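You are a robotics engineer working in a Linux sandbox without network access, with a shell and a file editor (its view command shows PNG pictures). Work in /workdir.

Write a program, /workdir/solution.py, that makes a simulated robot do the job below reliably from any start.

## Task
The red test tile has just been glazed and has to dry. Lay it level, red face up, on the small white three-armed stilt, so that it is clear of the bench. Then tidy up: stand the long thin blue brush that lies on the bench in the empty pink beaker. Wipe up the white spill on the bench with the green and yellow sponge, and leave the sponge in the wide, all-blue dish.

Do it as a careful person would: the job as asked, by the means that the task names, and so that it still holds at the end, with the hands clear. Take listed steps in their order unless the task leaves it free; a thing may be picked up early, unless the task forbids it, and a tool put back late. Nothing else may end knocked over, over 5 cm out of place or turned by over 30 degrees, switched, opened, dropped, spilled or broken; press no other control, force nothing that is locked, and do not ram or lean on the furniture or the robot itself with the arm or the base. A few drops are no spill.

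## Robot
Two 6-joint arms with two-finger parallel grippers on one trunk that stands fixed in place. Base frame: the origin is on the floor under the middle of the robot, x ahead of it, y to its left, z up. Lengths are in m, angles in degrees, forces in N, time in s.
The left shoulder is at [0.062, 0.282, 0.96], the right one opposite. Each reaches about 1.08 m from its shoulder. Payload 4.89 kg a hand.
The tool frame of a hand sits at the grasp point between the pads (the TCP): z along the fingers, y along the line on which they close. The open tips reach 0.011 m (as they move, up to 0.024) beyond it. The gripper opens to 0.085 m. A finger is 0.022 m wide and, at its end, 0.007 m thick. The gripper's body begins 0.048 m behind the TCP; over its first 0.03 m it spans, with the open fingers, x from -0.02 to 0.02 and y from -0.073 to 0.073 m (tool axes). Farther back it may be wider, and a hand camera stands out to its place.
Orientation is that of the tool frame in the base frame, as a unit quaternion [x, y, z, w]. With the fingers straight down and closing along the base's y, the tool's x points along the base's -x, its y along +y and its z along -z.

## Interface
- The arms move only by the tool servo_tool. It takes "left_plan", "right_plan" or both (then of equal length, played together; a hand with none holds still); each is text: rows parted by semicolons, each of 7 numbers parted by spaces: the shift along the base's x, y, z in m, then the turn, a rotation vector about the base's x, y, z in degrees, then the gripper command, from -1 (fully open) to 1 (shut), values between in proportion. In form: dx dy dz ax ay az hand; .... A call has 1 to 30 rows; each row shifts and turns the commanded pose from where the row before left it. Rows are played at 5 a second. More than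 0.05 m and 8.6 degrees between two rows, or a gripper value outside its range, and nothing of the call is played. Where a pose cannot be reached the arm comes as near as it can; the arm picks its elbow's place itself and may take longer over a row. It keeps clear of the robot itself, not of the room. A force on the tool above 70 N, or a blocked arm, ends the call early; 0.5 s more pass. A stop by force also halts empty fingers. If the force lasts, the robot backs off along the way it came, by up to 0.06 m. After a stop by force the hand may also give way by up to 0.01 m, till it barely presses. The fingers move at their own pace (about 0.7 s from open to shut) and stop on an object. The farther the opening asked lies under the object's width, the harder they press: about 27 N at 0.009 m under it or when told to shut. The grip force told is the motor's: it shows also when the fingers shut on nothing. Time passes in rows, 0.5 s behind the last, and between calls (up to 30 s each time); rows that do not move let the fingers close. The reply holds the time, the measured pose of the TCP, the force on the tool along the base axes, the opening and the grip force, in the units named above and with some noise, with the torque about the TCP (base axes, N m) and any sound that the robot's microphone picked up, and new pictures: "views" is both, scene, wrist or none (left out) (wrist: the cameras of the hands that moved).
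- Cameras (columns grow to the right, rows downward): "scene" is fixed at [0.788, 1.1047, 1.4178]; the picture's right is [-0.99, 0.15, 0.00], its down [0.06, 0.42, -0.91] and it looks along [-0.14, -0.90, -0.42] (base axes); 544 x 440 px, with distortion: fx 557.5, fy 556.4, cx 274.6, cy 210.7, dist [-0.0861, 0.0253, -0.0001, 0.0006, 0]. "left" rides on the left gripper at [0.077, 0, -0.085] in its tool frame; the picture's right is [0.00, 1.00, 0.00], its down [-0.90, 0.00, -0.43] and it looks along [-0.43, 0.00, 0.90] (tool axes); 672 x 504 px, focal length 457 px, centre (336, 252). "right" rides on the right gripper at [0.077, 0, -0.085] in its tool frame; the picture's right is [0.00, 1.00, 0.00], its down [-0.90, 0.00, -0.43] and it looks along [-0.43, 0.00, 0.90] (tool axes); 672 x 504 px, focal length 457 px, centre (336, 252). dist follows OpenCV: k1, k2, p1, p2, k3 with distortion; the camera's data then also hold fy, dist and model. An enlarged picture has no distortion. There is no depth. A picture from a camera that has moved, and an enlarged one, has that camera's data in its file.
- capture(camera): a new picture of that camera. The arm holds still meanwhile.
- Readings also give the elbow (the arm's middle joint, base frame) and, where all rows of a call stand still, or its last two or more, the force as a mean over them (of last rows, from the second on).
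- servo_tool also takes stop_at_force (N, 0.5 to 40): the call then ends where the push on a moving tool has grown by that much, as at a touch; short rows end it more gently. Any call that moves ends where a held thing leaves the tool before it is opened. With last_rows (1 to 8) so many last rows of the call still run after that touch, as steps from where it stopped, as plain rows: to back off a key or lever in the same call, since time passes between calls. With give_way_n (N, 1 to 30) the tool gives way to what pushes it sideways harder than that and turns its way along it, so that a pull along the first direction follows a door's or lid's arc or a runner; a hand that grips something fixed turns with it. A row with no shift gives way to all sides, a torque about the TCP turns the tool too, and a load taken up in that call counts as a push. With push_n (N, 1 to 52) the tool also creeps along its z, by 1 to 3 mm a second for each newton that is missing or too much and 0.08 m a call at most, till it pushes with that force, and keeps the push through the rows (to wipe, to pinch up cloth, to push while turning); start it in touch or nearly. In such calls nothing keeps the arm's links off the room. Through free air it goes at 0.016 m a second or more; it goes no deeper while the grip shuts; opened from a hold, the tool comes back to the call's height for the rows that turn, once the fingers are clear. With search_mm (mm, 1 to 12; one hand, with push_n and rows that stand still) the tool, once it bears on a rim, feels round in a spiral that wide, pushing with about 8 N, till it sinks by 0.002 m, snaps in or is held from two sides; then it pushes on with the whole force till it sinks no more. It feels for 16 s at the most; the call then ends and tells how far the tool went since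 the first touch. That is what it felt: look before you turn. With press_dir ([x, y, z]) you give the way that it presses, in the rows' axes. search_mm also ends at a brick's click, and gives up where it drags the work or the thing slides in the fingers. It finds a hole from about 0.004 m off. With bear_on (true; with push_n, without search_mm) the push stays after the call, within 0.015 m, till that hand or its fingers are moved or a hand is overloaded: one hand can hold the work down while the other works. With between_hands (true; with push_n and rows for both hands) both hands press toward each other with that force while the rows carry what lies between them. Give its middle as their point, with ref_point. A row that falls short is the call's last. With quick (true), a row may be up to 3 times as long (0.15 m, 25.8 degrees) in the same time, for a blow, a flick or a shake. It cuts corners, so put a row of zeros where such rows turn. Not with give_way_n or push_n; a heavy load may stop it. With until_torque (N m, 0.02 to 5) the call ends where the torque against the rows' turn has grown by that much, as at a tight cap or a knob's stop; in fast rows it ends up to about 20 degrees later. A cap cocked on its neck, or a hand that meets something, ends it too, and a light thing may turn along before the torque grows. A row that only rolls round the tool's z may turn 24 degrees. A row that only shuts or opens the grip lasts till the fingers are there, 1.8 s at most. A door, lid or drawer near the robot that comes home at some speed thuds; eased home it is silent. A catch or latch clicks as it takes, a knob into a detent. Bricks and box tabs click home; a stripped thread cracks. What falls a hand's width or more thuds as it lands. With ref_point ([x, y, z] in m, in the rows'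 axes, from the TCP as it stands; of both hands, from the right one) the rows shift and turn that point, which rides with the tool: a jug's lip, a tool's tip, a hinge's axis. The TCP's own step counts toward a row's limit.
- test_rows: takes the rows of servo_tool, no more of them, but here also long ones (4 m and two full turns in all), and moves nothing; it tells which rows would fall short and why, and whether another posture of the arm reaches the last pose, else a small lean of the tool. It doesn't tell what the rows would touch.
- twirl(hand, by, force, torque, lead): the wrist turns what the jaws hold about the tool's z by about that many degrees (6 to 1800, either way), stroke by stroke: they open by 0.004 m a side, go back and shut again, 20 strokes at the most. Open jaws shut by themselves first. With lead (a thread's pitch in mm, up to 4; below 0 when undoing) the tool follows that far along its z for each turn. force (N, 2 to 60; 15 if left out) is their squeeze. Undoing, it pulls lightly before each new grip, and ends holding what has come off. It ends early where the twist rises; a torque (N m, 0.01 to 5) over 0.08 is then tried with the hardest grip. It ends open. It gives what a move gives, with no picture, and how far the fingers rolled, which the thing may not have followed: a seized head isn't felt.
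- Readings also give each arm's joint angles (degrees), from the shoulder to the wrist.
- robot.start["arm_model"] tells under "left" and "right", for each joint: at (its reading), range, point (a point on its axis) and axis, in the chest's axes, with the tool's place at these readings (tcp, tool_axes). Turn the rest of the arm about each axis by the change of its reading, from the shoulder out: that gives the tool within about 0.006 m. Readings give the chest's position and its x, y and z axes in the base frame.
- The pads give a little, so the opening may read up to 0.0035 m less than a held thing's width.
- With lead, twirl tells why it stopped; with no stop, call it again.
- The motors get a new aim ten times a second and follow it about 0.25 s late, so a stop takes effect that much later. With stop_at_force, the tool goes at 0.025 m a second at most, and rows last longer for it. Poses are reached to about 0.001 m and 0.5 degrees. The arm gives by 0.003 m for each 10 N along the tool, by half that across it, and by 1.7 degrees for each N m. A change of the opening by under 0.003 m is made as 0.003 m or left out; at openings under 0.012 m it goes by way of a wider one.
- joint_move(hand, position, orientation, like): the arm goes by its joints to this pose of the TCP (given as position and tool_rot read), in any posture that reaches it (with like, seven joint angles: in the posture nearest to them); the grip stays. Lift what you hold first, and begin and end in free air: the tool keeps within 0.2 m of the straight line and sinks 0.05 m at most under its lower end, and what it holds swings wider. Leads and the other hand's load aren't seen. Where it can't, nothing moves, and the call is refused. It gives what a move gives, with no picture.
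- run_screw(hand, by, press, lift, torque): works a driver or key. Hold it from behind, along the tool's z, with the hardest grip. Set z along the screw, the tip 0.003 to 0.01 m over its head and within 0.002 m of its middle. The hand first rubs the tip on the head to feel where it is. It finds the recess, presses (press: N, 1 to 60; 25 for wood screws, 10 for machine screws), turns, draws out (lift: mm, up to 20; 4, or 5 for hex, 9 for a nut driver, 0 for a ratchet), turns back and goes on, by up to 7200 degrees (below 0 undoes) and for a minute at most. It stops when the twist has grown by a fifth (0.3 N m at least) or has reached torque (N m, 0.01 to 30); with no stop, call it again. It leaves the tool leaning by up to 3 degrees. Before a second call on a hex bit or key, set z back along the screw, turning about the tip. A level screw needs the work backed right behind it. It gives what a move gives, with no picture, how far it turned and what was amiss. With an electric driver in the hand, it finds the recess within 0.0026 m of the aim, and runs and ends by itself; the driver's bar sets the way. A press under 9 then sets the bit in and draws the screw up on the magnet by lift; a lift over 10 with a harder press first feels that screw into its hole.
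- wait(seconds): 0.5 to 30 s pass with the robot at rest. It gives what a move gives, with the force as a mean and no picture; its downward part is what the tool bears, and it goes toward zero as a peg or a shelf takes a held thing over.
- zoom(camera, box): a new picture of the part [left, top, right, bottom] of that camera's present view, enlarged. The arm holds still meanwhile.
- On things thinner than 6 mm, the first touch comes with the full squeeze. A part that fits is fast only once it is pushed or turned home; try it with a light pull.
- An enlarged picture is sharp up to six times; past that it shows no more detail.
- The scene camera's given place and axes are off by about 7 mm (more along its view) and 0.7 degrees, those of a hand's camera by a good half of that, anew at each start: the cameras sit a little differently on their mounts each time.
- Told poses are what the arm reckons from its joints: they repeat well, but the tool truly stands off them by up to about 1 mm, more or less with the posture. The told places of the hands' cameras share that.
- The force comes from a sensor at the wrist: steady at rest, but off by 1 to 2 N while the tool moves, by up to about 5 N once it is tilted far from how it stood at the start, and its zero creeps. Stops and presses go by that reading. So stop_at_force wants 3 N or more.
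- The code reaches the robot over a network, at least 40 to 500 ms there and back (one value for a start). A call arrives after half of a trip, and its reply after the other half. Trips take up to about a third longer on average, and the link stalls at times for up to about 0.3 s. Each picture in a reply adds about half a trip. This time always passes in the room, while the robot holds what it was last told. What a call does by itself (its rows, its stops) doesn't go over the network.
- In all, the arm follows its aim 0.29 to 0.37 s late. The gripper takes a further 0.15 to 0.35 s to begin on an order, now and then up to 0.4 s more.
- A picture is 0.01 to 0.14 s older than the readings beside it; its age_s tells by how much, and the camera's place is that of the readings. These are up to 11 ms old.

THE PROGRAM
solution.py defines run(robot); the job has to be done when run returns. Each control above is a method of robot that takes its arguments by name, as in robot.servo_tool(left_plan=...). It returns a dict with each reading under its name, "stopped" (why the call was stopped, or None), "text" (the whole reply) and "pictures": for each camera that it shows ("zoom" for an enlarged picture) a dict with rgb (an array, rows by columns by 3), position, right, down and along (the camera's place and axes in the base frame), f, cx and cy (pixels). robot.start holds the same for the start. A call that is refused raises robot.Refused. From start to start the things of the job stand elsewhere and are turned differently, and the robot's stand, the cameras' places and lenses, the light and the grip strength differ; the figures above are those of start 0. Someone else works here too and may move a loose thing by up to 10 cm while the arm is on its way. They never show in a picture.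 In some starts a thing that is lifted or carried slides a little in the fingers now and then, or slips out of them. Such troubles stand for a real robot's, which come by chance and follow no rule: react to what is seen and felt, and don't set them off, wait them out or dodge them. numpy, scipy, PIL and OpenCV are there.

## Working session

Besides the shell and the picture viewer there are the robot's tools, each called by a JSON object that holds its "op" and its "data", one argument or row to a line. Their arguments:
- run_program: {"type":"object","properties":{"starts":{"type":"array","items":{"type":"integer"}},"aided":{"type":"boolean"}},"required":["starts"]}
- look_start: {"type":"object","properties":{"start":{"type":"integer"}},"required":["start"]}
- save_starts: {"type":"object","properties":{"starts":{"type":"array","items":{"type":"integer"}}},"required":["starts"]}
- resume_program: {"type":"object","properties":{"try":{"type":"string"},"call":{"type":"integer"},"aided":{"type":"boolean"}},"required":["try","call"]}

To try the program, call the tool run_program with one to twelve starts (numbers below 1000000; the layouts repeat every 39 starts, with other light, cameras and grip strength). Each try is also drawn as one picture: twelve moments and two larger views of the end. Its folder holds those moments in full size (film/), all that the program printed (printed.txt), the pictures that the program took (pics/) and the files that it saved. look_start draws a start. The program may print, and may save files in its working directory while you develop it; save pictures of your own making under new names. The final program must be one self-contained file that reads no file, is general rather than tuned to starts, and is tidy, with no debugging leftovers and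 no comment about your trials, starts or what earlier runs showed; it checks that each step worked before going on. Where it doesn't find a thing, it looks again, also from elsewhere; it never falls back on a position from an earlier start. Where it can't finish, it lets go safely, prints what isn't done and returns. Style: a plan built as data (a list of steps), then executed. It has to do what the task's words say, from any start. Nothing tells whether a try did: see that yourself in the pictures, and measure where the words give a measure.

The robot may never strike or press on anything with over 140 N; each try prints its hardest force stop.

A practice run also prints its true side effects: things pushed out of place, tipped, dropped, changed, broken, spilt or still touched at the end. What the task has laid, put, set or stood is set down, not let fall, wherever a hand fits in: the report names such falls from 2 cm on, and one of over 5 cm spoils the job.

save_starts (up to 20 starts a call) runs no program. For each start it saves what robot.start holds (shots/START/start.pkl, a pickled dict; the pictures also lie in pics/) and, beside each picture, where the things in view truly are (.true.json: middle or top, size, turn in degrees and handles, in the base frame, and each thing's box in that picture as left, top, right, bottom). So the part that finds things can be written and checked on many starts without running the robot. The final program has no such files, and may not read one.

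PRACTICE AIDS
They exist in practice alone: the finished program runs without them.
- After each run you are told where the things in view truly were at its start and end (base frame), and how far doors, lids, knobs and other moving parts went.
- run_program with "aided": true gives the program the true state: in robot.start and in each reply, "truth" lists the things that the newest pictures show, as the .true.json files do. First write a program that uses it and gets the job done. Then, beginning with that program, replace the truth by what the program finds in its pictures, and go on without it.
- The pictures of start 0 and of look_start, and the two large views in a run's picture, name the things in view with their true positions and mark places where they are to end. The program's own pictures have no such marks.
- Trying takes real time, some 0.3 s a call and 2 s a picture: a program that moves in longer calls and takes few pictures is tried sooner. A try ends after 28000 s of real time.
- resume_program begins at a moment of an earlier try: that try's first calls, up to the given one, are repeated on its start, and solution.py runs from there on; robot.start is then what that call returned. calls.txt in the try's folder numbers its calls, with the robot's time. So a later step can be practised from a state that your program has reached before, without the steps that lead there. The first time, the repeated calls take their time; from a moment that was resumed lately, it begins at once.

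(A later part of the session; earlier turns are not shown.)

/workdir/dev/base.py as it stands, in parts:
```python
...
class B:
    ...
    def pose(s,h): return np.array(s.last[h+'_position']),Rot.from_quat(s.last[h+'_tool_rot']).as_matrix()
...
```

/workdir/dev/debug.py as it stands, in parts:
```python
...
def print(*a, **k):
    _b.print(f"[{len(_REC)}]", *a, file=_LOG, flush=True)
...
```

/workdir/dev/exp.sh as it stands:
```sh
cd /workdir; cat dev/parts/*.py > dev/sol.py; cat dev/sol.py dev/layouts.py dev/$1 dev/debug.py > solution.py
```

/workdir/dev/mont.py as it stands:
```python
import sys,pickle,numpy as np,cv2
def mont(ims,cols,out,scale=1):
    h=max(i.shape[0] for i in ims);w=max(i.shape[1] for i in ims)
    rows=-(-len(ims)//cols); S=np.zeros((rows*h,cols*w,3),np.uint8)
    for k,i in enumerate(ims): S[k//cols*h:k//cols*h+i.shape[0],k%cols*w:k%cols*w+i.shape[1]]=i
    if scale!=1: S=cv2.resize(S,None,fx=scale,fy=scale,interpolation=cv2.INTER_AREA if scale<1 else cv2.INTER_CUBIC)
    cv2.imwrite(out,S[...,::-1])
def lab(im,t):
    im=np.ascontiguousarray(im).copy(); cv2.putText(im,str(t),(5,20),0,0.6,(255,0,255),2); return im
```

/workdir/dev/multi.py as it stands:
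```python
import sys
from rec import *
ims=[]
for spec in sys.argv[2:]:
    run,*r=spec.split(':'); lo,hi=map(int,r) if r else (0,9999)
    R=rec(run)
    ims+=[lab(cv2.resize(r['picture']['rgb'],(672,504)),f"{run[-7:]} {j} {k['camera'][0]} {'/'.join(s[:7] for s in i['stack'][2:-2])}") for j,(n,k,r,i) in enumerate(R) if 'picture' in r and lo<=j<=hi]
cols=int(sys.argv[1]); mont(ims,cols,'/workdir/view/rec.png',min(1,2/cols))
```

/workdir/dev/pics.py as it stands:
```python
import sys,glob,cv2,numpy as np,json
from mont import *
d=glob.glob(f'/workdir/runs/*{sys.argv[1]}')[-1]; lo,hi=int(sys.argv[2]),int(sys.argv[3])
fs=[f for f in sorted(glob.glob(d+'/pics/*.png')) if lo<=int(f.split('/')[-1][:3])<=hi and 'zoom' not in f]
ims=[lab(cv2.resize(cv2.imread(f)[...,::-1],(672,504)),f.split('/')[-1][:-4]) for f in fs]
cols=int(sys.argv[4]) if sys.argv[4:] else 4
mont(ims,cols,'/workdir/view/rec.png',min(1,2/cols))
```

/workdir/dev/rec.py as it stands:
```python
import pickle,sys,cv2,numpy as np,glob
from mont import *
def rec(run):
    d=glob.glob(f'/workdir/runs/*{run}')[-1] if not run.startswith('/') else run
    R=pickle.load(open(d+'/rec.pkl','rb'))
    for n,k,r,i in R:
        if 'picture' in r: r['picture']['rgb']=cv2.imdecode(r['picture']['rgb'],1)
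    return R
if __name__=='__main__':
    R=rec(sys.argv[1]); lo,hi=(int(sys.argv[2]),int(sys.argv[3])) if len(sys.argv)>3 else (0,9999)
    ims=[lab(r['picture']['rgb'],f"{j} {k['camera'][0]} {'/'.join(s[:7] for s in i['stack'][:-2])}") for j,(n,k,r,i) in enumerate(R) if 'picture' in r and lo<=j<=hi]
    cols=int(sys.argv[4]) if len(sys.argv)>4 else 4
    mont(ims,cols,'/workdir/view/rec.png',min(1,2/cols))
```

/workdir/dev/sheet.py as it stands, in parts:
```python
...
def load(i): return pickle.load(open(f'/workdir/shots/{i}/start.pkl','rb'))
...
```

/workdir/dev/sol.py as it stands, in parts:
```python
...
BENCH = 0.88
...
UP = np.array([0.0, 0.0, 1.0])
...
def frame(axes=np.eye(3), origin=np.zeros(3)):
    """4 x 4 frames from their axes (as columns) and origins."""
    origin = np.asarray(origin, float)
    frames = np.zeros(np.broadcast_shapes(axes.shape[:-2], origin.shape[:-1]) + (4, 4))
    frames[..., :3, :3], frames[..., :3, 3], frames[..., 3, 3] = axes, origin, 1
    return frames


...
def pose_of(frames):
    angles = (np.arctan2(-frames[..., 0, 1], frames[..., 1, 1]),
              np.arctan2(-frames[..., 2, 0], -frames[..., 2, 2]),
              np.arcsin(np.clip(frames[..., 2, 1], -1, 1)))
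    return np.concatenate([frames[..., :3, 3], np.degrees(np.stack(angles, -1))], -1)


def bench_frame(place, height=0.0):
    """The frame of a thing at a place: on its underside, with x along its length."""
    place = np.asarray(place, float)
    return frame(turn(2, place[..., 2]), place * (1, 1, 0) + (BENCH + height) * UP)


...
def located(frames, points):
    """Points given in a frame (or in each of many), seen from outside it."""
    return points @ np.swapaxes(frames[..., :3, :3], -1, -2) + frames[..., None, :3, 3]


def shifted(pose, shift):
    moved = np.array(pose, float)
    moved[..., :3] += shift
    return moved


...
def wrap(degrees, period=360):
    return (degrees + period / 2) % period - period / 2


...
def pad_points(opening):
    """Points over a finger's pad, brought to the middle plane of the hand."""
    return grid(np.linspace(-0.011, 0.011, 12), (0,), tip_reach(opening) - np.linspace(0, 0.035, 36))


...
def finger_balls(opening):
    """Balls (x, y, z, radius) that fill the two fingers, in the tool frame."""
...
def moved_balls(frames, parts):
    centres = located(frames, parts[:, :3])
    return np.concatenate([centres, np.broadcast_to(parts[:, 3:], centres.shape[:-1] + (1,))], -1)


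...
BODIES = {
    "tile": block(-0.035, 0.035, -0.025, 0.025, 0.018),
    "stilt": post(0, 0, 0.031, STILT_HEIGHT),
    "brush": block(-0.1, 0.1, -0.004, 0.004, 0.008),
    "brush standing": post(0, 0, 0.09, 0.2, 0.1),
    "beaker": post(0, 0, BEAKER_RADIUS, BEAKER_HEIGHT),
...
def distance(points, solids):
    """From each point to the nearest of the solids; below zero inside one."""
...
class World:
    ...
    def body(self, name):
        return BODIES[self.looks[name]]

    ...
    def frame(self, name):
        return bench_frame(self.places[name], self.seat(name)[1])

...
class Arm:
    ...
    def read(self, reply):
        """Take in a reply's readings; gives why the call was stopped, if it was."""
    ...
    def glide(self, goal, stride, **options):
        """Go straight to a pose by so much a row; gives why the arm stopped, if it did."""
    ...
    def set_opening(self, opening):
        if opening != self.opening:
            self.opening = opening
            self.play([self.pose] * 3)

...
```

View /workdir/view/a.png

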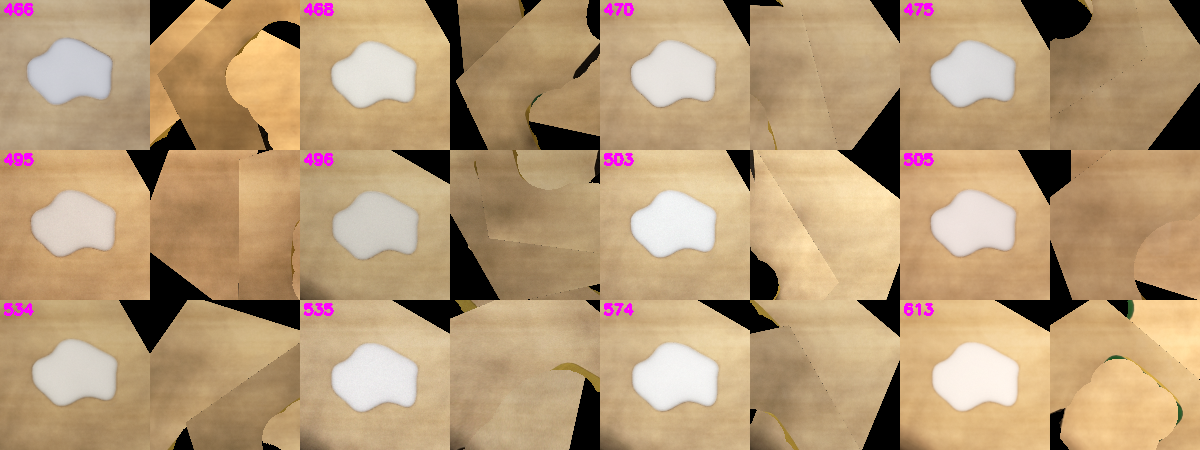

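```bash
cd /workdir/dev; cat calls.py; python calls.py 038_start466 143 156 | cut -c1-150; python calls.py 038_start505 150 178 | cut -c1-150; python multi.py 4 038_start466:140:175 038_start505:145:178
```

```text
from sol import *
from rec import rec
import sys
R=rec(sys.argv[1]); lo,hi=int(sys.argv[2]),int(sys.argv[3])
for j,(n,k,r,i) in enumerate(R):
    if not lo<=j<=hi or n in('wait','zoom'): continue
    if n=='capture':
        t=[x for x in r.get('truth',[]) if len(sys.argv)>4 and sys.argv[4] in x['name']]
        print(j,'capture',k['camera'],[(x['centre'],x.get('yaw')) for x in t]); continue
    a='left' if 'left_plan' in k else 'right'
    f=frame(Rotation.from_quat(r[a+'_tool_rot']).as_matrix(),r[a+'_position'])
    p=pose_of(f)
    print(j,a[0],'/'.join(i['stack'][3:-1])[-42:],k[a+'_plan'].count(';')+1,p[:3].round(4),p[3:].round(0),'F',r[a+'_contact_force'],'w',r[a+'_grip_width'],r[a+'_finger_force'],(r['stopped'] or '')[:0] or ('STOP' if r['stopped'] else ''))
144 capture right []
145 r hold/g/bring_closer/draw_out/set_opening 3 [0.9226 0.026  1.0291] [  9.  45. -12.] F [2.6, -0.1, 0.1] w 0.07 0.1 
146 r bring_closer/draw_out/travel/go/move/glide 3 [0.9686 0.0133 0.9512] [  9.  45. -12.] F [2.7, 0.2, 0.2] w 0.07 0.0 
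147 r hold/g/bring_closer/draw_out/touch/glide 15 [1.0102 0.0099 0.9111] [ 10.  45. -12.] F [1.5, -0.6, 1.8] w 0.0703 1.3 
148 r hold/g/bring_closer/draw_out/set_opening 3 [1.0096 0.0098 0.9127] [ 10.  45. -12.] F [1.3, -0.6, 3.7] w 0.0432 5.4 
149 r hold/g/bring_closer/draw_out/glide 20 [0.904  0.0113 0.9092] [ 10.  45. -12.] F [2.8, -0.2, 0.5] w 0.0403 0.0 STOP
150 r hold/g/bring_closer/draw_out/set_opening 3 [0.9041 0.0114 0.9091] [ 10.  45. -12.] F [2.8, -0.2, 0.3] w 0.0703 0.1 
151 r hold/g/bring_closer/draw_out/move/glide 8 [0.862  0.0128 0.9492] [ 10.  45. -12.] F [2.9, -0.1, 0.2] w 0.0703 0.1 
152 r hold/g/bring_closer/draw_out/set_opening 3 [0.8621 0.0126 0.9494] [ 10.  45. -12.] F [3.3, -0.1, 0.3] w 0.0851 0.0 
153 r check/look_at/view_of/travel/go/move/glide 6 [0.8481 0.0183 1.0379] [ 0. 20.  0.] F [1.2, -0.2, -0.1] w 0.0851 0.1 
155 capture right []
156 r check/look_at/view_of/travel/go/move/glide 4 [ 0.8657 -0.0093  1.0911] [30. 20. -0.] F [1.6, 0.1, -0.3] w 0.0851 0.2 
150 capture right []
151 r bring_closer/draw_out/travel/go/move/glide 2 [0.9454 0.0198 0.9533] [159. -52. -18.] F [-1.1, -0.2, 4.7] w 0.0851 0.0 
152 r hold/g/bring_closer/draw_out/touch/glide 18 [1.0012 0.0124 0.9112] [159. -53. -18.] F [-1.9, 0.1, 4.4] w 0.0851 0.1 
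153 r hold/g/bring_closer/draw_out/set_opening 3 [0.9999 0.0131 0.9126] [159. -53. -18.] F [-2.7, 0.1, 6.5] w 0.0416 5.0 
154 r hold/g/bring_closer/draw_out/glide 20 [0.8958 0.0038 0.9111] [159. -52. -18.] F [-1.1, -0.5, 4.2] w 0.0396 0.1 STOP
155 r hold/g/bring_closer/draw_out/set_opening 3 [0.8958 0.0039 0.9111] [159. -52. -18.] F [-1.0, -0.2, 4.3] w 0.0851 0.0 
156 r hold/g/bring_closer/draw_out/move/glide 9 [0.8399 0.0119 0.9522] [159. -52. -18.] F [-0.9, -0.8, 4.5] w 0.0851 0.0 
157 r check/look_at/view_of/travel/go/move/glide 9 [0.8467 0.0084 1.0485] [180. -25.  -0.] F [-0.4, 0.4, 2.4] w 0.0851 0.0 
159 capture right []
160 r check/look_at/view_of/travel/go/move/glide 2 [0.867  0.0382 1.0663] [-180.  -25.    0.] F [-0.5, 0.0, 1.9] w 0.0851 0.0 
162 capture right []
163 r iew_from_near/view_of/travel/go/move/glide 7 [ 0.8005 -0.0212  1.0698] [160.  -3.  -9.] F [-0.1, -0.1, 1.6] w 0.0851 0.0 
164 r iew_from_near/view_of/travel/go/move/glide 17 [0.9363 0.0061 1.0233] [ 66.  23. -18.] F [-1.3, 0.4, 2.8] w 0.0851 0.1 
166 capture right []
167 r bring_closer/draw_out/travel/go/move/glide 1 [ 0.9213 -0.0168  1.012 ] [ 73.  22. -18.] F [-0.6, 0.9, 2.8] w 0.0851 0.0 
168 r hold/g/bring_closer/draw_out/touch/glide 28 [0.9669 0.014  0.9144] [ 73.  23. -18.] F [-0.4, 0.3, 3.6] w 0.0851 0.0 
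169 r hold/g/bring_closer/draw_out/set_opening 3 [0.9668 0.0138 0.9145] [ 73.  23. -18.] F [-0.6, -0.1, 4.1] w 0.0231 8.7 
170 r hold/g/bring_closer/draw_out/glide 30 [ 0.7444 -0.0641  0.9133] [ 73.  23. -18.] F [-0.2, 1.0, 2.4] w 0.0231 9.1 
171 r hold/g/bring_closer/draw_out/glide 11 [ 0.6644 -0.0945  0.9154] [ 73.  22. -18.] F [-0.5, -0.1, 2.0] w 0.0231 8.4 
172 r hold/g/bring_closer/draw_out/set_opening 3 [ 0.6644 -0.0944  0.9153] [ 73.  22. -18.] F [-0.5, -0.3, 1.9] w 0.0851 0.2 
173 r hold/g/bring_closer/draw_out/move/glide 14 [ 0.6221 -0.1271  1.0128] [ 73.  23. -18.] F [-1.0, 0.5, 2.3] w 0.0851 0.1 
174 r check/look_at/view_of/travel/go/move/glide 9 [ 0.6729 -0.0221  1.1224] [ 90. -10.   0.] F [-0.7, -0.6, 0.1] w 0.0851 0.1 
176 capture right []
177 r check/look_at/view_of/travel/go/move/glide 1 [ 0.6764 -0.0151  1.1213] [ 90. -10.   0.] F [0.3, -0.8, 0.7] w 0.0851 0.0 
```

View /workdir/view/rec.png

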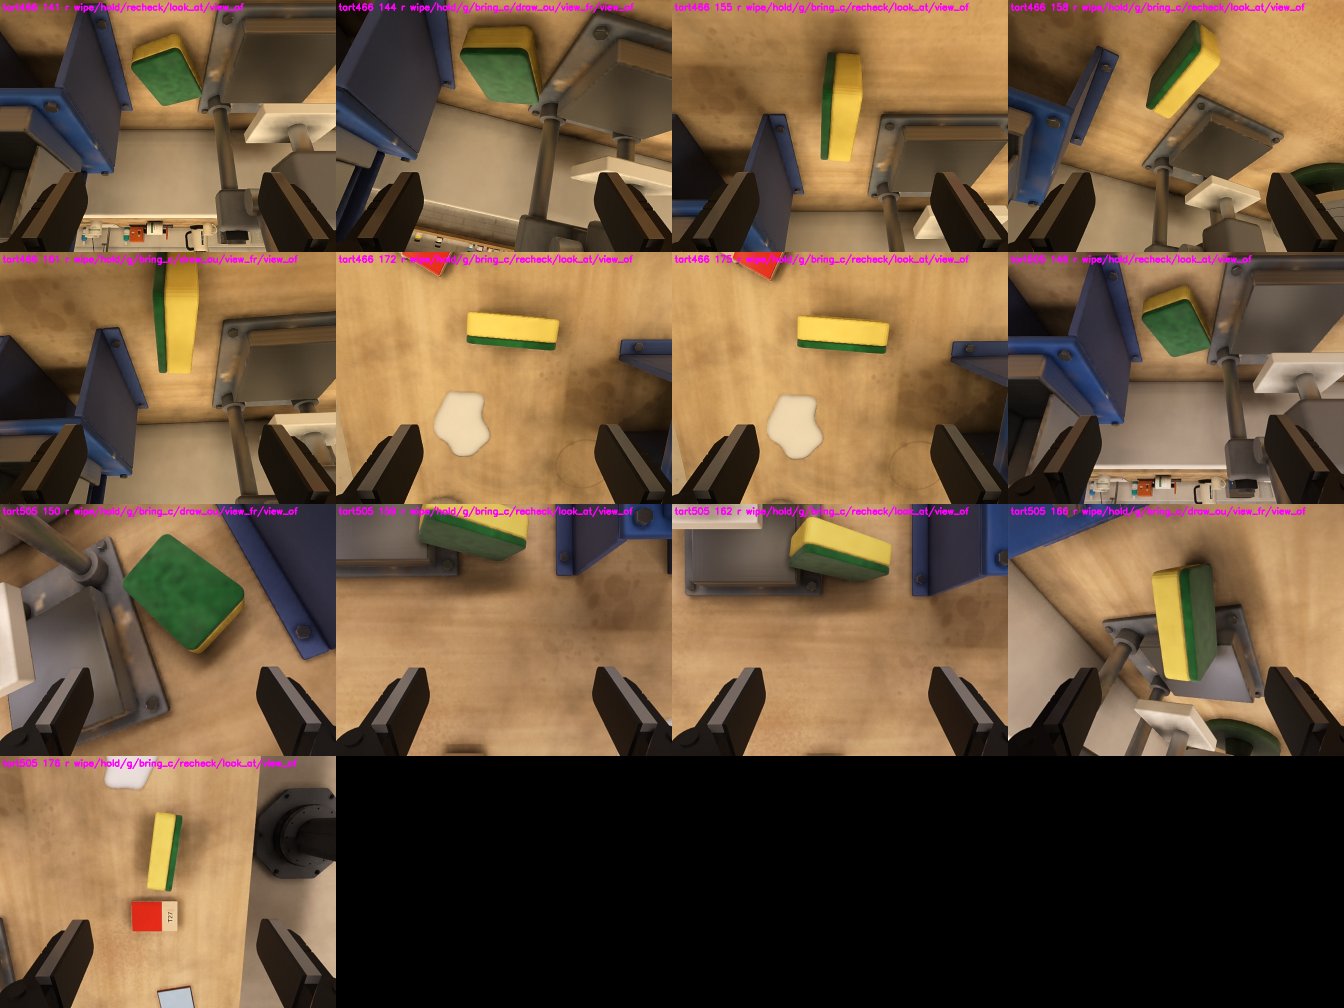

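```bash
cd /workdir/dev; cat > tdraw.py <<'EOF'
from sol import *
import pickle,glob,sys,re
for d in sorted(glob.glob('/workdir/runs/0[1-9][0-9]_*')):
    b=int(d.split('/')[-1][:3])
    if b<int(sys.argv[1]): continue
    try: R=pickle.load(open(d+'/rec.pkl','rb'))
    except Exception: continue
    s=int(re.search(r'start(\d+)',d).group(1)); last=None
    for j,(n,k,r,i) in enumerate(R):
        st=i['stack']
        if n=='capture' and 'sponge' in i.get('places',{}): last=i['places']['sponge']
        if n=='servo_tool' and st[-3:]==['draw_out','set_opening','play'] and j+1<len(R) and R[j+1][3]['stack'][-3:]==['draw_out','glide','play']:
            a='left' if 'left_plan' in k else 'right'
            p=pose_of(frame(Rotation.from_quat(r[a+'_tool_rot']).as_matrix(),r[a+'_position']))
            m=j+1
            while R[m+1][3]['stack'][-3:]==['draw_out','glide','play']: m+=1
            e=R[m][2]; 
            if last is None: continue
            print(b,s,'L%d'%(s%39),a[0],'skew %4.0f p %4.0f r %4.0f'%(wrap(p[3]-last[2],180),p[4],p[5]),'w %.0f/%.1f'%(r[a+'_grip_width']*1000,r[a+'_finger_force']),'-> %.0f/%.1f'%(e[a+'_grip_width']*1000,e[a+'_finger_force']),'LEFT' if e['stopped'] else '')
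EOF
python tdraw.py 19
```

```text
20 253 L19 r skew    0 p   37 r   18 w 43/5.7 -> 43/5.1 
20 272 L38 r skew  -31 p   15 r  -19 w 42/6.5 -> 42/5.9 
24 105 L27 l skew  -15 p   30 r  -18 w 19/16.0 -> 16/0.6 LEFT
24 105 L27 l skew  -15 p  -30 r   18 w 20/15.5 -> 17/3.6 
24 105 L27 l skew  -15 p  -31 r   19 w 41/1.1 -> 40/0.0 
24 106 L28 l skew   -0 p  -38 r   18 w 18/12.5 -> 16/1.4 LEFT
24 106 L28 r skew  -23 p  -45 r  -18 w 42/5.8 -> 42/5.1 
24 144 L27 l skew  -15 p   30 r  -18 w 19/13.1 -> 3/0.0 LEFT
24 144 L27 l skew   -7 p   30 r  -18 w 19/12.2 -> 16/1.9 LEFT
24 145 L28 l skew  -14 p   38 r  -12 w 20/13.3 -> 15/0.1 LEFT
24 145 L28 l skew  -16 p   38 r  -12 w 20/12.7 -> 17/2.7 
24 145 L28 l skew  -16 p   38 r  -12 w 41/0.2 -> 41/0.0 
24 145 L28 l skew  -37 p   38 r   12 w 22/15.0 -> 15/0.1 LEFT
24 145 L28 l skew   -1 p  -38 r   18 w 19/11.0 -> 16/0.1 LEFT
24 145 L28 l skew  -23 p   38 r   -6 w 22/15.4 -> 16/0.4 LEFT
24 145 L28 l skew  -45 p   45 r   12 w 22/15.6 -> 2/0.2 LEFT
24 145 L28 l skew  -38 p   38 r   12 w 22/18.6 -> 16/0.1 LEFT
24 145 L28 l skew  -24 p  -38 r    6 w 21/14.1 -> 16/1.0 
24 145 L28 l skew  -24 p  -38 r    6 w 40/0.0 -> 40/0.1 
24 145 L28 l skew  -14 p   38 r  -12 w 20/12.0 -> 16/0.0 LEFT
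24 183 L27 l skew  -15 p   30 r  -18 w 20/12.1 -> 15/0.8 LEFT
24 183 L27 l skew   -7 p   30 r  -18 w 20/12.8 -> 24/1.2 LEFT
24 183 L27 l skew   -8 p   30 r  -18 w 20/12.9 -> 16/0.8 LEFT
24 183 L27 l skew   -8 p   31 r  -18 w 20/12.6 -> 16/0.5 LEFT
24 183 L27 l skew   -7 p   30 r  -18 w 20/12.8 -> 16/0.1 
24 183 L27 l skew   -7 p   30 r  -18 w 41/0.1 -> 41/0.1 
24 183 L27 l skew   -7 p   23 r  -18 w 20/13.1 -> 3/0.1 LEFT
24 183 L27 l skew   -7 p   30 r  -18 w 20/12.4 -> 16/1.4 
24 183 L27 l skew   -8 p   30 r  -18 w 40/0.0 -> 40/0.1 
24 183 L27 l skew   -0 p  -22 r   18 w 20/12.6 -> 16/0.0 
24 183 L27 l skew   -1 p  -23 r   18 w 42/0.0 -> 40/0.1 
24 183 L27 l skew   -8 p   22 r  -18 w 20/11.6 -> 15/1.0 LEFT
24 183 L27 l skew    0 p   23 r  -18 w 20/12.5 -> 17/3.9 
24 183 L27 l skew    1 p   24 r  -19 w 40/0.1 -> 41/0.2 
24 183 L27 r skew   -2 p   22 r   18 w 43/7.4 -> 43/6.6 
24 222 L27 l skew  -14 p   30 r  -18 w 20/13.5 -> 17/2.3 
24 222 L27 l skew  -14 p   32 r  -19 w 41/0.7 -> 41/0.0 
24 222 L27 l skew  -16 p   23 r  -18 w 20/13.9 -> 16/0.1 LEFT
24 222 L27 l skew  -15 p   30 r  -18 w 19/13.9 -> 16/2.2 LEFT
24 261 L27 l skew  -14 p   31 r  -18 w 21/13.5 -> 17/2.6 
24 261 L27 l skew  -13 p   31 r  -19 w 40/0.6 -> 40/0.2 
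24 261 L27 l skew   -7 p  -30 r   18 w 21/14.0 -> 18/3.5 
24 261 L27 l skew   -7 p  -31 r   19 w 41/1.0 -> 40/0.1 
24 261 L27 l skew   -8 p   30 r  -18 w 20/14.4 -> 17/4.3 
24 261 L27 l skew   -7 p   31 r  -19 w 41/1.4 -> 40/0.1 
24 27 L27 l skew  -15 p   30 r  -18 w 21/13.1 -> 16/0.4 LEFT
24 27 L27 l skew   -8 p   30 r  -18 w 20/11.4 -> 17/3.4 
24 27 L27 l skew   -7 p   31 r  -19 w 41/0.0 -> 41/0.0 
24 27 L27 l skew   -8 p   23 r  -18 w 20/11.9 -> 15/0.1 LEFT
24 27 L27 l skew   -8 p   30 r  -18 w 20/13.2 -> 18/4.3 
24 27 L27 l skew   -7 p   31 r  -19 w 41/1.4 -> 41/0.1 
24 28 L28 l skew    0 p   38 r  -18 w 18/12.0 -> 16/1.4 LEFT
24 28 L28 l skew   -0 p  -38 r   18 w 18/13.0 -> 15/0.1 LEFT
24 28 L28 l skew  -46 p   38 r   12 w 20/21.5 -> 15/0.2 LEFT
24 28 L28 l skew  -45 p   38 r   12 w 20/23.5 -> 16/0.1 LEFT
24 28 L28 l skew  -46 p   38 r   12 w 20/22.2 -> 14/0.2 LEFT
24 28 L28 l skew  -45 p   38 r   12 w 20/22.3 -> 16/0.5 LEFT
24 28 L28 l skew  -45 p   38 r   12 w 20/21.8 -> 16/0.0 LEFT
24 28 L28 l skew  -45 p   38 r   12 w 20/22.7 -> 16/0.6 LEFT
24 28 L28 l skew   -7 p   38 r  -12 w 19/12.2 -> 16/0.0 LEFT
24 28 L28 l skew  -45 p   38 r   12 w 20/21.8 -> 2/0.2 LEFT
24 28 L28 l skew  -46 p   45 r   18 w 19/17.5 -> 16/0.0 LEFT
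24 28 L28 l skew  -16 p  -38 r    6 w 20/23.3 -> 16/1.9 
24 28 L28 l skew  -17 p  -38 r    6 w 40/0.1 -> 40/0.0 
24 28 L28 l skew   -1 p  -38 r   18 w 18/13.6 -> 16/1.5 
24 28 L28 l skew    0 p  -38 r   18 w 41/0.1 -> 40/0.1 
24 28 L28 l skew  -22 p   45 r   12 w 19/15.2 -> 23/6.7 Traceback (most recent call last):
  File "/workdir/dev/tdraw.py", line 16, in <module>
    while R[m+1][3]['stack'][-3:]==['draw_out','glide','play']: m+=1
          ~^^^^^
IndexError: list index out of range
```

```bash
cd /workdir/dev; sed -i "s/while R\[m+1\]/while m+1<len(R) and R[m+1]/" tdraw.py; python tdraw.py 27; python tdraw.py 12 | awk '$1<20' | grep -v -E "L27|L28"; ls ../runs | awk -F'start' '{print $2%39, $0}' | grep -E "^37 " | tr '\n' ' '
```

```text
28 334 L22 l skew    0 p    0 r    0 w 44/8.3 -> 44/8.4 
28 347 L35 l skew   -1 p    1 r    0 w 42/6.9 -> 43/11.3 
31 390 L0 l skew   -1 p   -8 r   -0 w 41/7.3 -> 42/10.7 
31 408 L18 l skew   -1 p   15 r    6 w 42/8.2 -> 42/8.1 
31 418 L28 l skew  -35 p    7 r   18 w 42/7.2 -> 42/7.0 
35 439 L10 r skew   -0 p    0 r   18 w 42/7.1 -> 42/7.4 
35 443 L14 l skew    0 p  -23 r   -6 w 43/7.1 -> 43/7.0 
35 445 L16 l skew   -1 p   15 r   12 w 43/7.3 -> 43/6.7 
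38 466 L37 r skew  -15 p   45 r  -12 w 43/5.4 -> 40/0.0 LEFT
38 466 L37 r skew    1 p   15 r   -0 w 25/9.7 -> 25/9.1 
38 475 L7 r skew  -22 p  -45 r  -18 w 42/6.1 -> 42/5.8 
38 495 L27 l skew    0 p    0 r  -12 w 42/7.0 -> 42/7.4 
38 503 L35 l skew   -0 p    1 r   -0 w 43/7.4 -> 44/13.7 
38 505 L37 r skew  -45 p  -53 r  -18 w 42/5.0 -> 40/0.1 LEFT
38 505 L37 r skew   -1 p   23 r  -18 w 23/8.7 -> 23/8.4 
38 574 L28 l skew  -23 p   39 r    6 w 43/6.3 -> 43/7.2 
15 195 L0 l skew   -0 p    7 r   18 w 20/14.9 -> 16/0.0 LEFT
15 195 L0 l skew   -0 p    8 r    0 w 22/24.0 -> 23/23.4 
15 211 L16 l skew    0 p  -15 r  -12 w 20/22.9 -> 16/0.0 LEFT
15 214 L19 r skew    0 p   38 r   18 w 19/15.8 -> 16/0.0 LEFT
15 230 L35 l skew   -0 p    0 r    0 w 21/28.5 -> 21/28.5 
15 232 L37 r skew   -0 p  -38 r   18 w 19/11.7 -> 16/0.0 LEFT
15 232 L37 r skew   23 p  -15 r  -18 w 22/24.4 -> 22/25.0 
15 233 L38 r skew  -37 p   23 r  -18 w 18/12.5 -> 17/0.0 LEFT
18 234 L0 l skew   -0 p   -8 r    0 w 21/26.4 -> 22/24.9 
18 234 L0 l skew   -1 p   -8 r   -1 w 42/7.7 -> 43/10.3 
18 244 L10 r skew   -0 p   -0 r   18 w 42/7.0 -> 42/7.0 
18 250 L16 l skew   -0 p    8 r   12 w 44/7.2 -> 43/7.3 
18 253 L19 r skew    7 p  -53 r  -18 w 43/5.5 -> 42/5.5 
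18 255 L21 r skew  -22 p   15 r   -0 w 42/7.4 -> 42/6.9 
18 257 L23 r skew  -23 p   30 r    0 w 43/7.9 -> 43/7.8 
18 259 L25 l skew   16 p   30 r   18 w 43/5.7 -> 43/5.3 
18 260 L26 r skew    1 p   30 r   18 w 43/5.0 -> 42/5.7 
18 271 L37 r skew    0 p   37 r  -18 w 41/5.5 -> 41/5.5 
18 272 L38 l skew   -0 p   30 r   12 w 42/6.6 -> 43/6.6 
37 006_start37 37 015_start232 37 018_start271 37 036_start466 37 038_start466 37 038_start505 
```

```bash
cd /workdir; sed -n 143,152p runs/038_start466/calls.txt | tr '\n' ';'; cat > dev/exp_m.py <<'EOF'
def run(robot):
    arm=Arm(robot,'right'); arm.opening=W0
    def say(t,st=None):
        r=robot.wait(seconds=.5); arm.read(r); f=np.array(r['right_contact_force'])
        _b.print(t,arm.pose[:3].round(3).tolist(),round(arm.width*1000,1),round(arm.squeeze,1),f.round(1).tolist(),(st or '')[-30:])
        robot.capture(camera='right')
    say('start'); p=arm.pose
    arm.set_opening(W1); say('shut')
    for k in range(1,5):
        st=arm.glide(shifted(p,(-.035*k,0,0)),.008); say(k,st)
W0,W1=.07,.0405
EOF
sh dev/exp.sh exp_m.py
```

```text
143 253.7 s servo_tool;144 255.0 s wait;145 255.3 s capture;146 259.6 s servo_tool;147 261.1 s servo_tool;148 265.0 s servo_tool;149 267.1 s servo_tool;150 270.6 s servo_tool;151 272.5 s servo_tool;152 275.0 s servo_tool;
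```

{"op": "resume_program", "data": {
  "try": "038_start466",
  "call": 148
}}

```text
start 466: the program ran to its end; ended at 285 s after 17 calls; force stops 0; side effects: clay sponge tipped; clay sponge was laid on the spill, not wiped over it; picture: runs/039_start466/film.png
truly, at the start (base frame, m): glaze test tile middle [0.765, 0.159, 0.884], turned -113.0 degrees; kiln stilt middle [0.696, 0.067, 0.884], turned 89.0 degrees; underglaze brush middle [0.856, 0.001, 0.884], turned -78.0 degrees; bisque beaker middle [0.669, 0.331, 0.932], turned 33.0 degrees; sponge middle [1.031, 0.015, 0.896]; stoneware dish middle [0.754, -0.456, 0.895], turned -81.0 degrees
truly, at the end (base frame, m): glaze test tile middle [0.696, 0.061, 0.892], turned -120.0 degrees; kiln stilt middle [0.696, 0.067, 0.884], turned 89.0 degrees; underglaze brush middle [0.692, 0.344, 0.974], turned 18.0 degrees; bisque beaker middle [0.669, 0.331, 0.932], turned 33.0 degrees; sponge middle [0.981, -0.016, 0.927]; stoneware dish middle [0.754, -0.456, 0.895], turned -81.0 degrees; tile press ram middle [1.015, 0.15, 1.009], slid to -0.0 (shut 0.0, open 0.06); clay bench cloths drawer middle [0.756, 0.171, 0.76], slid to 0.0 (shut 0.0, open 0.317); powdered enamel plaque middle [0.664, 0.23, 0.882], turned -80.0 degrees; clay extruder ram middle [1.01, -0.13, 1.156], slid to -0.0 (shut 0.0, open 0.075); clay bench tools drawer middle [0.756, 0.171, 0.65], slid to 0.0 (shut 0.0, open 0.317); clay bench stamps drawer middle [0.756, -0.271, 0.76], slid to 0.0 (shut 0.0, open 0.317); tile press lever middle [0.993, 0.108, 1.233], turned to -0.0 degrees (shut 0.0, open 70.0); underglaze pan middle [0.694, -0.33, 0.89], turned -90.0 degrees; clay bench tests drawer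 middle [0.756, -0.271, 0.65], slid to 0.0 (shut 0.0, open 0.317); banding wheel middle [1.02, 0.42, 0.915], turned -90.0 degrees
truly, parts that move: clay extruder ram slides from 0 (shut) to 75 (open) mm: -0 at the start, -0 to -0 on the way, -0 at the end; clay extruder lever turns from 0 (shut) to 70 (open) degrees: -0 at the start, -0 to -0 on the way, -0 at the end; tile press lever turns from 0 (shut) to 70 (open) degrees: -0 at the start, -0 to -0 on the way, -0 at the end; clay bench stamps drawer slides from 0 (shut) to 317 (open) mm: 0 at the start, 0 to 0 on the way, 0 at the end; tile press ram slides from 0 (shut) to 60 (open) mm: -0 at the start, -0 to -0 on the way, -0 at the end; pug mill lid turns from 0 (shut) to 100 (open) degrees: -0 at the start, -0 to -0 on the way, -0 at the end; banding wheel top turns from 0 (shut) to 360 (open) degrees: -0 at the start, -0 to -0 on the way, -0 at the end; clay bench cloths drawer slides from 0 (shut) to 317 (open) mm: 0 at the start, 0 to 0 on the way, 0 at the end
start [1.01, 0.01, 0.911] 70.3 0.4 [1.8, -0.7, 1.9] 
shut [1.01, 0.01, 0.913] 43.2 5.7 [1.6, -0.4, 3.5] 
1 [0.976, 0.01, 0.911] 42.2 4.7 [3.9, -0.5, 4.4] 
2 [0.94, 0.009, 0.909] 41.3 1.9 [2.7, -2.0, 3.1] 
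3 [0.905, 0.01, 0.909] 40.3 0.1 [3.2, -0.3, -0.1] d pose is now the measured one
4 [0.87, 0.01, 0.911] 40.3 0.0 [2.6, -0.1, 0.5]
```

```bash
cd /workdir/dev; ls ../runs/039_start466/pics | grep png | tr '\n' ' '; python pics.py 039_start466 0 999 3
```

```text
183_right.png 187_right.png 190_right.png 193_right.png 196_right.png 200_right.png 
```

View /workdir/view/rec.png

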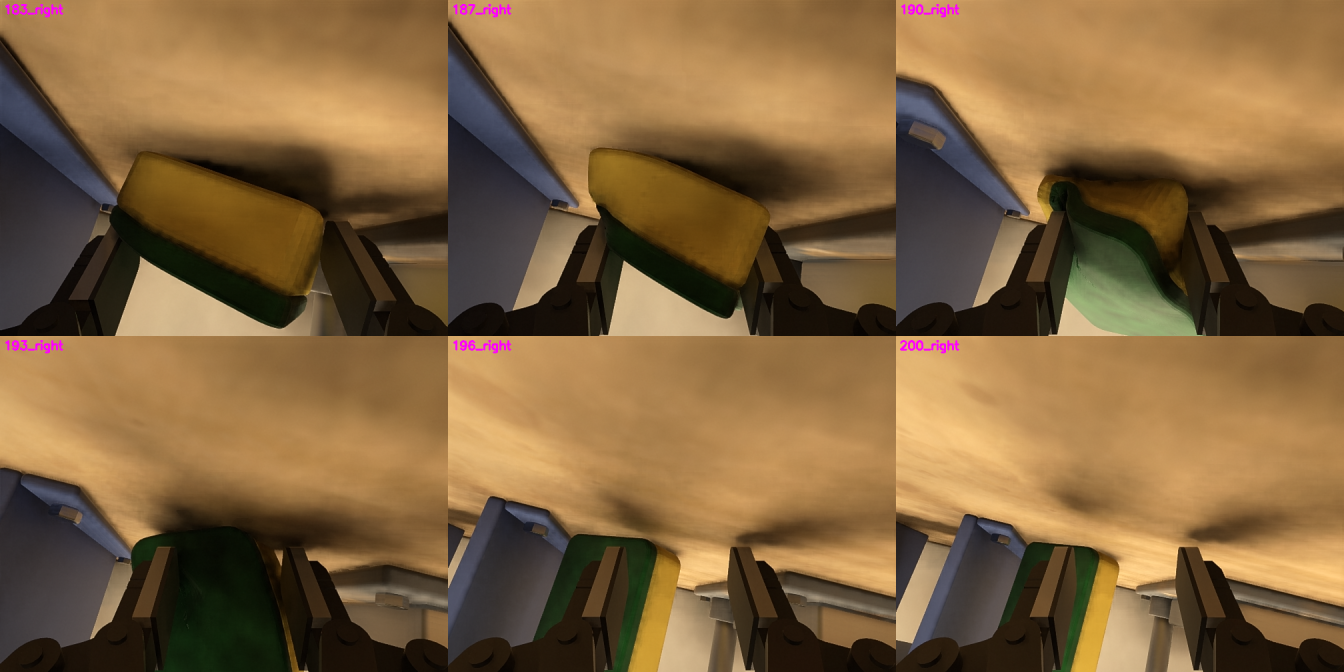

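```bash
cd /workdir; sed -i 's/^W0,W1=.*/W0,W1=.07,.050/' dev/exp_m.py; sh dev/exp.sh exp_m.py
```

```text
(no output)
```

{"op": "resume_program", "data": {
  "try": "038_start466",
  "call": 148
}}

```text
start 466: the program ran to its end; ended at 286 s after 17 calls; force stops 0; side effects: clay sponge tipped; clay sponge was laid on the spill, not wiped over it; picture: runs/040_start466/film.png
truly, at the start (base frame, m): glaze test tile middle [0.765, 0.159, 0.884], turned -113.0 degrees; kiln stilt middle [0.696, 0.067, 0.884], turned 89.0 degrees; underglaze brush middle [0.856, 0.001, 0.884], turned -78.0 degrees; bisque beaker middle [0.669, 0.331, 0.932], turned 33.0 degrees; sponge middle [1.031, 0.015, 0.896]; stoneware dish middle [0.754, -0.456, 0.895], turned -81.0 degrees
truly, at the end (base frame, m): glaze test tile middle [0.696, 0.061, 0.892], turned -120.0 degrees; underglaze brush middle [0.692, 0.344, 0.974], turned 18.0 degrees; bisque beaker middle [0.669, 0.331, 0.932], turned 33.0 degrees; sponge middle [0.976, 0.0, 0.928]; stoneware dish middle [0.754, -0.456, 0.895], turned -81.0 degrees; tile press ram middle [1.015, 0.15, 1.009], slid to -0.0 (shut 0.0, open 0.06); clay bench cloths drawer middle [0.756, 0.171, 0.76], slid to 0.0 (shut 0.0, open 0.317); powdered enamel plaque middle [0.664, 0.23, 0.882], turned -80.0 degrees; clay extruder ram middle [1.01, -0.13, 1.156], slid to -0.0 (shut 0.0, open 0.075); clay bench tools drawer middle [0.756, 0.171, 0.65], slid to 0.0 (shut 0.0, open 0.317); clay bench stamps drawer middle [0.756, -0.271, 0.76], slid to 0.0 (shut 0.0, open 0.317); tile press lever middle [0.993, 0.108, 1.233], turned to -0.0 degrees (shut 0.0, open 70.0); underglaze pan middle [0.694, -0.33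, 0.89], turned -90.0 degrees; clay bench tests drawer middle [0.756, -0.271, 0.65], slid to 0.0 (shut 0.0, open 0.317); banding wheel middle [1.02, 0.42, 0.915], turned -90.0 degrees; banding wheel top middle [1.02, 0.42, 0.96], turned to -0.0 degrees (shut 0.0, open 360.0)
truly, parts that move: tile press ram slides from 0 (shut) to 60 (open) mm: -0 at the start, -0 to -0 on the way, -0 at the end; clay extruder ram slides from 0 (shut) to 75 (open) mm: -0 at the start, -0 to -0 on the way, -0 at the end; clay bench cloths drawer slides from 0 (shut) to 317 (open) mm: 0 at the start, 0 to 0 on the way, 0 at the end; tile press lever turns from 0 (shut) to 70 (open) degrees: -0 at the start, -0 to -0 on the way, -0 at the end; clay bench tools drawer slides from 0 (shut) to 317 (open) mm: 0 at the start, 0 to 0 on the way, 0 at the end; clay bench stamps drawer slides from 0 (shut) to 317 (open) mm: 0 at the start, 0 to 0 on the way, 0 at the end; banding wheel top turns from 0 (shut) to 360 (open) degrees: -0 at the start, -0 to -0 on the way, -0 at the end; clay bench tests drawer slides from 0 (shut) to 317 (open) mm: 0 at the start, 0 to 0 on the way, 0 at the end
start [1.01, 0.01, 0.911] 70.3 0.4 [1.8, -0.7, 1.9] 
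shut [1.01, 0.01, 0.912] 52.5 4.0 [1.9, -0.6, 2.6] 
1 [0.975, 0.01, 0.911] 52.1 3.5 [4.4, -0.5, 4.3] 
2 [0.94, 0.009, 0.909] 50.2 0.1 [3.0, -0.3, 0.4] d pose is now the measured one
3 [0.905, 0.01, 0.911] 50.2 0.0 [3.4, -0.3, 0.1] 
4 [0.869, 0.01, 0.91] 50.2 0.0 [3.1, -0.3, 0.3]
```

```bash
cd /workdir; sed -i 's/^W0,W1=.*/W0,W1=.07,.0405/; s/    for k in range(1,5):/    p=shifted(p,.008*UP); arm.glide(p,.004); say("up")\n    for k in range(1,5):/' dev/exp_m.py; sh dev/exp.sh exp_m.py
```

```text
(no output)
```

{"op": "resume_program", "data": {
  "try": "038_start466",
  "call": 148
}}

```text
start 466: the program ran to its end; ended at 289 s after 20 calls; force stops 0; side effects: clay sponge tipped; clay sponge is still touched; clay sponge was laid on the spill, not wiped over it; picture: runs/041_start466/film.png
truly, at the start (base frame, m): glaze test tile middle [0.765, 0.159, 0.884], turned -113.0 degrees; kiln stilt middle [0.696, 0.067, 0.884], turned 89.0 degrees; underglaze brush middle [0.856, 0.001, 0.884], turned -78.0 degrees; bisque beaker middle [0.669, 0.331, 0.932], turned 33.0 degrees; sponge middle [1.031, 0.015, 0.896]; stoneware dish middle [0.754, -0.456, 0.895], turned -81.0 degrees
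truly, at the end (base frame, m): glaze test tile middle [0.696, 0.061, 0.892], turned -120.0 degrees; underglaze brush middle [0.692, 0.344, 0.974], turned 18.0 degrees; bisque beaker middle [0.669, 0.331, 0.932], turned 33.0 degrees; sponge middle [0.914, 0.001, 0.925]; stoneware dish middle [0.754, -0.456, 0.895], turned -81.0 degrees; tile press ram middle [1.015, 0.15, 1.009], slid to -0.0 (shut 0.0, open 0.06); clay bench cloths drawer middle [0.756, 0.171, 0.76], slid to 0.0 (shut 0.0, open 0.317); powdered enamel plaque middle [0.664, 0.23, 0.882], turned -80.0 degrees; clay extruder ram middle [1.01, -0.13, 1.156], slid to -0.0 (shut 0.0, open 0.075); clay bench tools drawer middle [0.756, 0.171, 0.65], slid to 0.0 (shut 0.0, open 0.317); clay bench stamps drawer middle [0.756, -0.271, 0.76], slid to 0.0 (shut 0.0, open 0.317); tile press lever middle [0.993, 0.108, 1.233], turned to -0.0 degrees (shut 0.0, open 70.0); underglaze pan middle [0.694, -0.33, 0.89], turned -90.0 degrees; clay bench tests drawer middle [0.756, -0.271, 0.65], slid to 0.0 (shut 0.0, open 0.317); banding wheel middle [1.02, 0.42, 0.915], turned -90.0 degrees; banding wheel top middle [1.02, 0.42, 0.96], turned to -0.0 degrees (shut 0.0, open 360.0)
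truly, parts that move: tile press ram slides from 0 (shut) to 60 (open) mm: -0 at the start, -0 to -0 on the way, -0 at the end; clay extruder ram slides from 0 (shut) to 75 (open) mm: -0 at the start, -0 to -0 on the way, -0 at the end; clay bench cloths drawer slides from 0 (shut) to 317 (open) mm: 0 at the start, 0 to 0 on the way, 0 at the end; tile press lever turns from 0 (shut) to 70 (open) degrees: -0 at the start, -0 to -0 on the way, -0 at the end; clay bench tools drawer slides from 0 (shut) to 317 (open) mm: 0 at the start, 0 to 0 on the way, 0 at the end; clay bench stamps drawer slides from 0 (shut) to 317 (open) mm: 0 at the start, 0 to 0 on the way, 0 at the end; banding wheel top turns from 0 (shut) to 360 (open) degrees: -0 at the start, -0 to -0 on the way, -0 at the end; clay extruder lever turns from 0 (shut) to 70 (open) degrees: -0 at the start, -0 to -0 on the way, -0 at the end
start [1.01, 0.01, 0.911] 70.3 0.4 [1.8, -0.7, 1.9] 
shut [1.01, 0.01, 0.913] 43.2 5.7 [1.7, -0.5, 3.6] 
up [1.01, 0.01, 0.918] 42.2 4.7 [1.9, 0.0, 2.3] 
1 [0.975, 0.01, 0.919] 41.9 3.9 [4.1, 0.1, 3.4] 
2 [0.94, 0.009, 0.918] 40.9 0.8 [2.7, -0.7, 1.8] 
3 [0.905, 0.01, 0.918] 40.3 0.0 [3.2, -0.2, 0.1] d pose is now the measured one
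4 [0.87, 0.009, 0.919] 40.3 0.1 [2.9, -0.2, 0.3]
```

```bash
cd /workdir/dev; cat > tdraw2.py <<'EOF'
from sol import *
import pickle,glob,sys,re
def bite(T,width,body=BODIES['sponge']):
    out=[]
    for side in (-1,1):
        p=located(T,pad_points(width)+(0,side*width/2,0))
        inside=(abs(p[:,0])<body[3])&(abs(p[:,1])<body[4]+.004)&(p[:,2]<body[-1])
        out.append((inside.mean()*100,p[inside,2].mean()*1000 if inside.any() else -1,p[inside,0].mean()*1000 if inside.any() else -1))
    return np.round(out).astype(int).tolist()
for d in sorted(glob.glob('/workdir/runs/0[1-9][0-9]_*')):
    b=int(d.split('/')[-1][:3])
    if b not in (18,19,20,28,31,35,38): continue
    try: R=pickle.load(open(d+'/rec.pkl','rb'))
    except Exception: continue
    s=int(re.search(r'start(\d+)',d).group(1)); last=None
    for j,(n,k,r,i) in enumerate(R):
        st=i['stack']
        if n=='capture' and 'sponge' in i.get('places',{}): last=i['places']['sponge']
        if n=='servo_tool' and st[-3:]==['draw_out','set_opening','play'] and j+1<len(R) and R[j+1][3]['stack'][-3:]==['draw_out','glide','play']:
            a='left' if 'left_plan' in k else 'right'
            if r[a+'_grip_width']<.035 or 'tug' in R[j-1][3]['stack']: continue
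            q=R[j-1][2]
            H=frame(Rotation.from_quat(q[a+'_tool_rot']).as_matrix(),q[a+'_position']); p=pose_of(H)
            m=j+1
            while m+1<len(R) and R[m+1][3]['stack'][-3:]==['draw_out','glide','play']: m+=1
            e=R[m][2]; T=np.linalg.inv(bench_frame(last))@H
            fg=moved_balls(frame(origin=BENCH*UP)@T,finger_balls(q[a+'_grip_width'])); gap=(distance(fg[:,:3],[BODIES['sponge']])-fg[:,3]).min()
            print(s,'L%d'%(s%39),'sk %3.0f p %3.0f r %3.0f'%(wrap(p[3]-last[2],180),p[4],p[5]),'op %.0f gap %.0f'%(q[a+'_grip_width']*1000,gap*1000),bite(T,.045),'%.1f>%.1f'%(r[a+'_finger_force'],e[a+'_finger_force']),'LEFT' if e['stopped'] else '')
EOF
python tdraw2.py
```

```text
234 L0 sk  -1 p  -8 r  -0 op 22 gap 5 [[0, -1, -1], [0, -1, -1]] 7.7>10.3 
244 L10 sk   0 p  -0 r  18 op 85 gap 9 [[81, 18, 4], [39, 25, 4]] 7.0>7.0 
250 L16 sk  -0 p   8 r  12 op 85 gap 5 [[80, 18, 11], [54, 23, 10]] 7.2>7.3 
253 L19 sk   8 p -53 r -18 op 70 gap -1 [[26, 27, 6], [84, 21, 3]] 5.5>5.5 
255 L21 sk -22 p  15 r  -0 op 85 gap 5 [[72, 19, -29], [72, 19, -12]] 7.4>6.9 
257 L23 sk -23 p  30 r   0 op 85 gap 2 [[76, 20, -22], [76, 20, -5]] 7.9>7.8 
259 L25 sk  15 p  30 r  18 op 85 gap 6 [[76, 20, -2], [30, 27, 8]] 5.7>5.3 
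260 L26 sk   1 p  30 r  18 op 85 gap 8 [[80, 20, 7], [33, 27, 5]] 5.0>5.7 
261 L27 sk  -8 p -30 r  18 op 15 gap 4 [[0, -1, -1], [0, -1, -1]] 0.4>0.0 
261 L27 sk  -7 p -23 r  18 op 17 gap 17 [[0, -1, -1], [0, -1, -1]] 0.1>0.1 
261 L27 sk -15 p  30 r -18 op 17 gap 6 [[0, -1, -1], [0, -1, -1]] 1.4>0.0 
261 L27 sk -30 p  37 r  18 op 85 gap 1 [[56, 19, -36], [29, 27, -15]] 4.7>0.0 LEFT
262 L28 sk -15 p -45 r  12 op 15 gap 14 [[0, -1, -1], [0, -1, -1]] 0.2>0.1 
271 L37 sk   0 p  37 r -18 op 70 gap 0 [[28, 27, -20], [79, 21, -23]] 5.5>5.5 
272 L38 sk  -0 p  30 r  12 op 85 gap 9 [[73, 21, -1], [43, 25, -3]] 6.6>6.6 
253 L19 sk   0 p  37 r  18 op 70 gap -0 [[81, 20, 15], [31, 27, 12]] 5.7>5.1 
272 L38 sk -30 p  15 r -18 op 85 gap 3 [[37, 26, -22], [73, 18, 0]] 6.5>5.9 
334 L22 sk   0 p  -0 r   0 op 85 gap 6 [[79, 18, -3], [78, 18, -3]] 8.3>8.4 
408 L18 sk  -1 p  15 r   6 op 85 gap 8 [[76, 19, 4], [63, 21, 3]] 8.2>8.1 
418 L28 sk -35 p   7 r  18 op 85 gap 4 [[81, 18, 17], [40, 25, -9]] 7.2>7.0 
439 L10 sk  -0 p   0 r  18 op 85 gap 9 [[86, 17, 1], [44, 24, 1]] 7.1>7.4 
443 L14 sk   0 p -22 r  -6 op 85 gap 8 [[60, 22, -2], [73, 20, -1]] 7.1>7.0 
445 L16 sk  -1 p  15 r  12 op 85 gap 8 [[78, 19, 11], [51, 23, 9]] 7.3>6.7 
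466 L37 sk -15 p  45 r -12 op 70 gap -1 [[47, 25, -17], [81, 21, -8]] 5.4>0.0 LEFT
475 L7 sk -22 p -45 r -18 op 85 gap 6 [[31, 27, 1], [85, 20, -20]] 6.1>5.8 
495 L27 sk   0 p   0 r -12 op 85 gap 7 [[56, 22, 10], [81, 18, 10]] 7.0>7.4 
505 L37 sk -45 p -53 r -18 op 85 gap 5 [[32, 27, -7], [60, 18, -37]] 5.0>0.1 LEFT
```

```bash
cd /workdir; sed -i 's/p=shifted(p,.008\*UP); arm.glide(p,.004); say("up")/p=shifted(p,(0,-.01,.002)); arm.glide(p,.004); say("aside")/' dev/exp_m.py; sh dev/exp.sh exp_m.py; cd dev; python pics.py 041_start466 0 999 4
```

```text
(no output)
```

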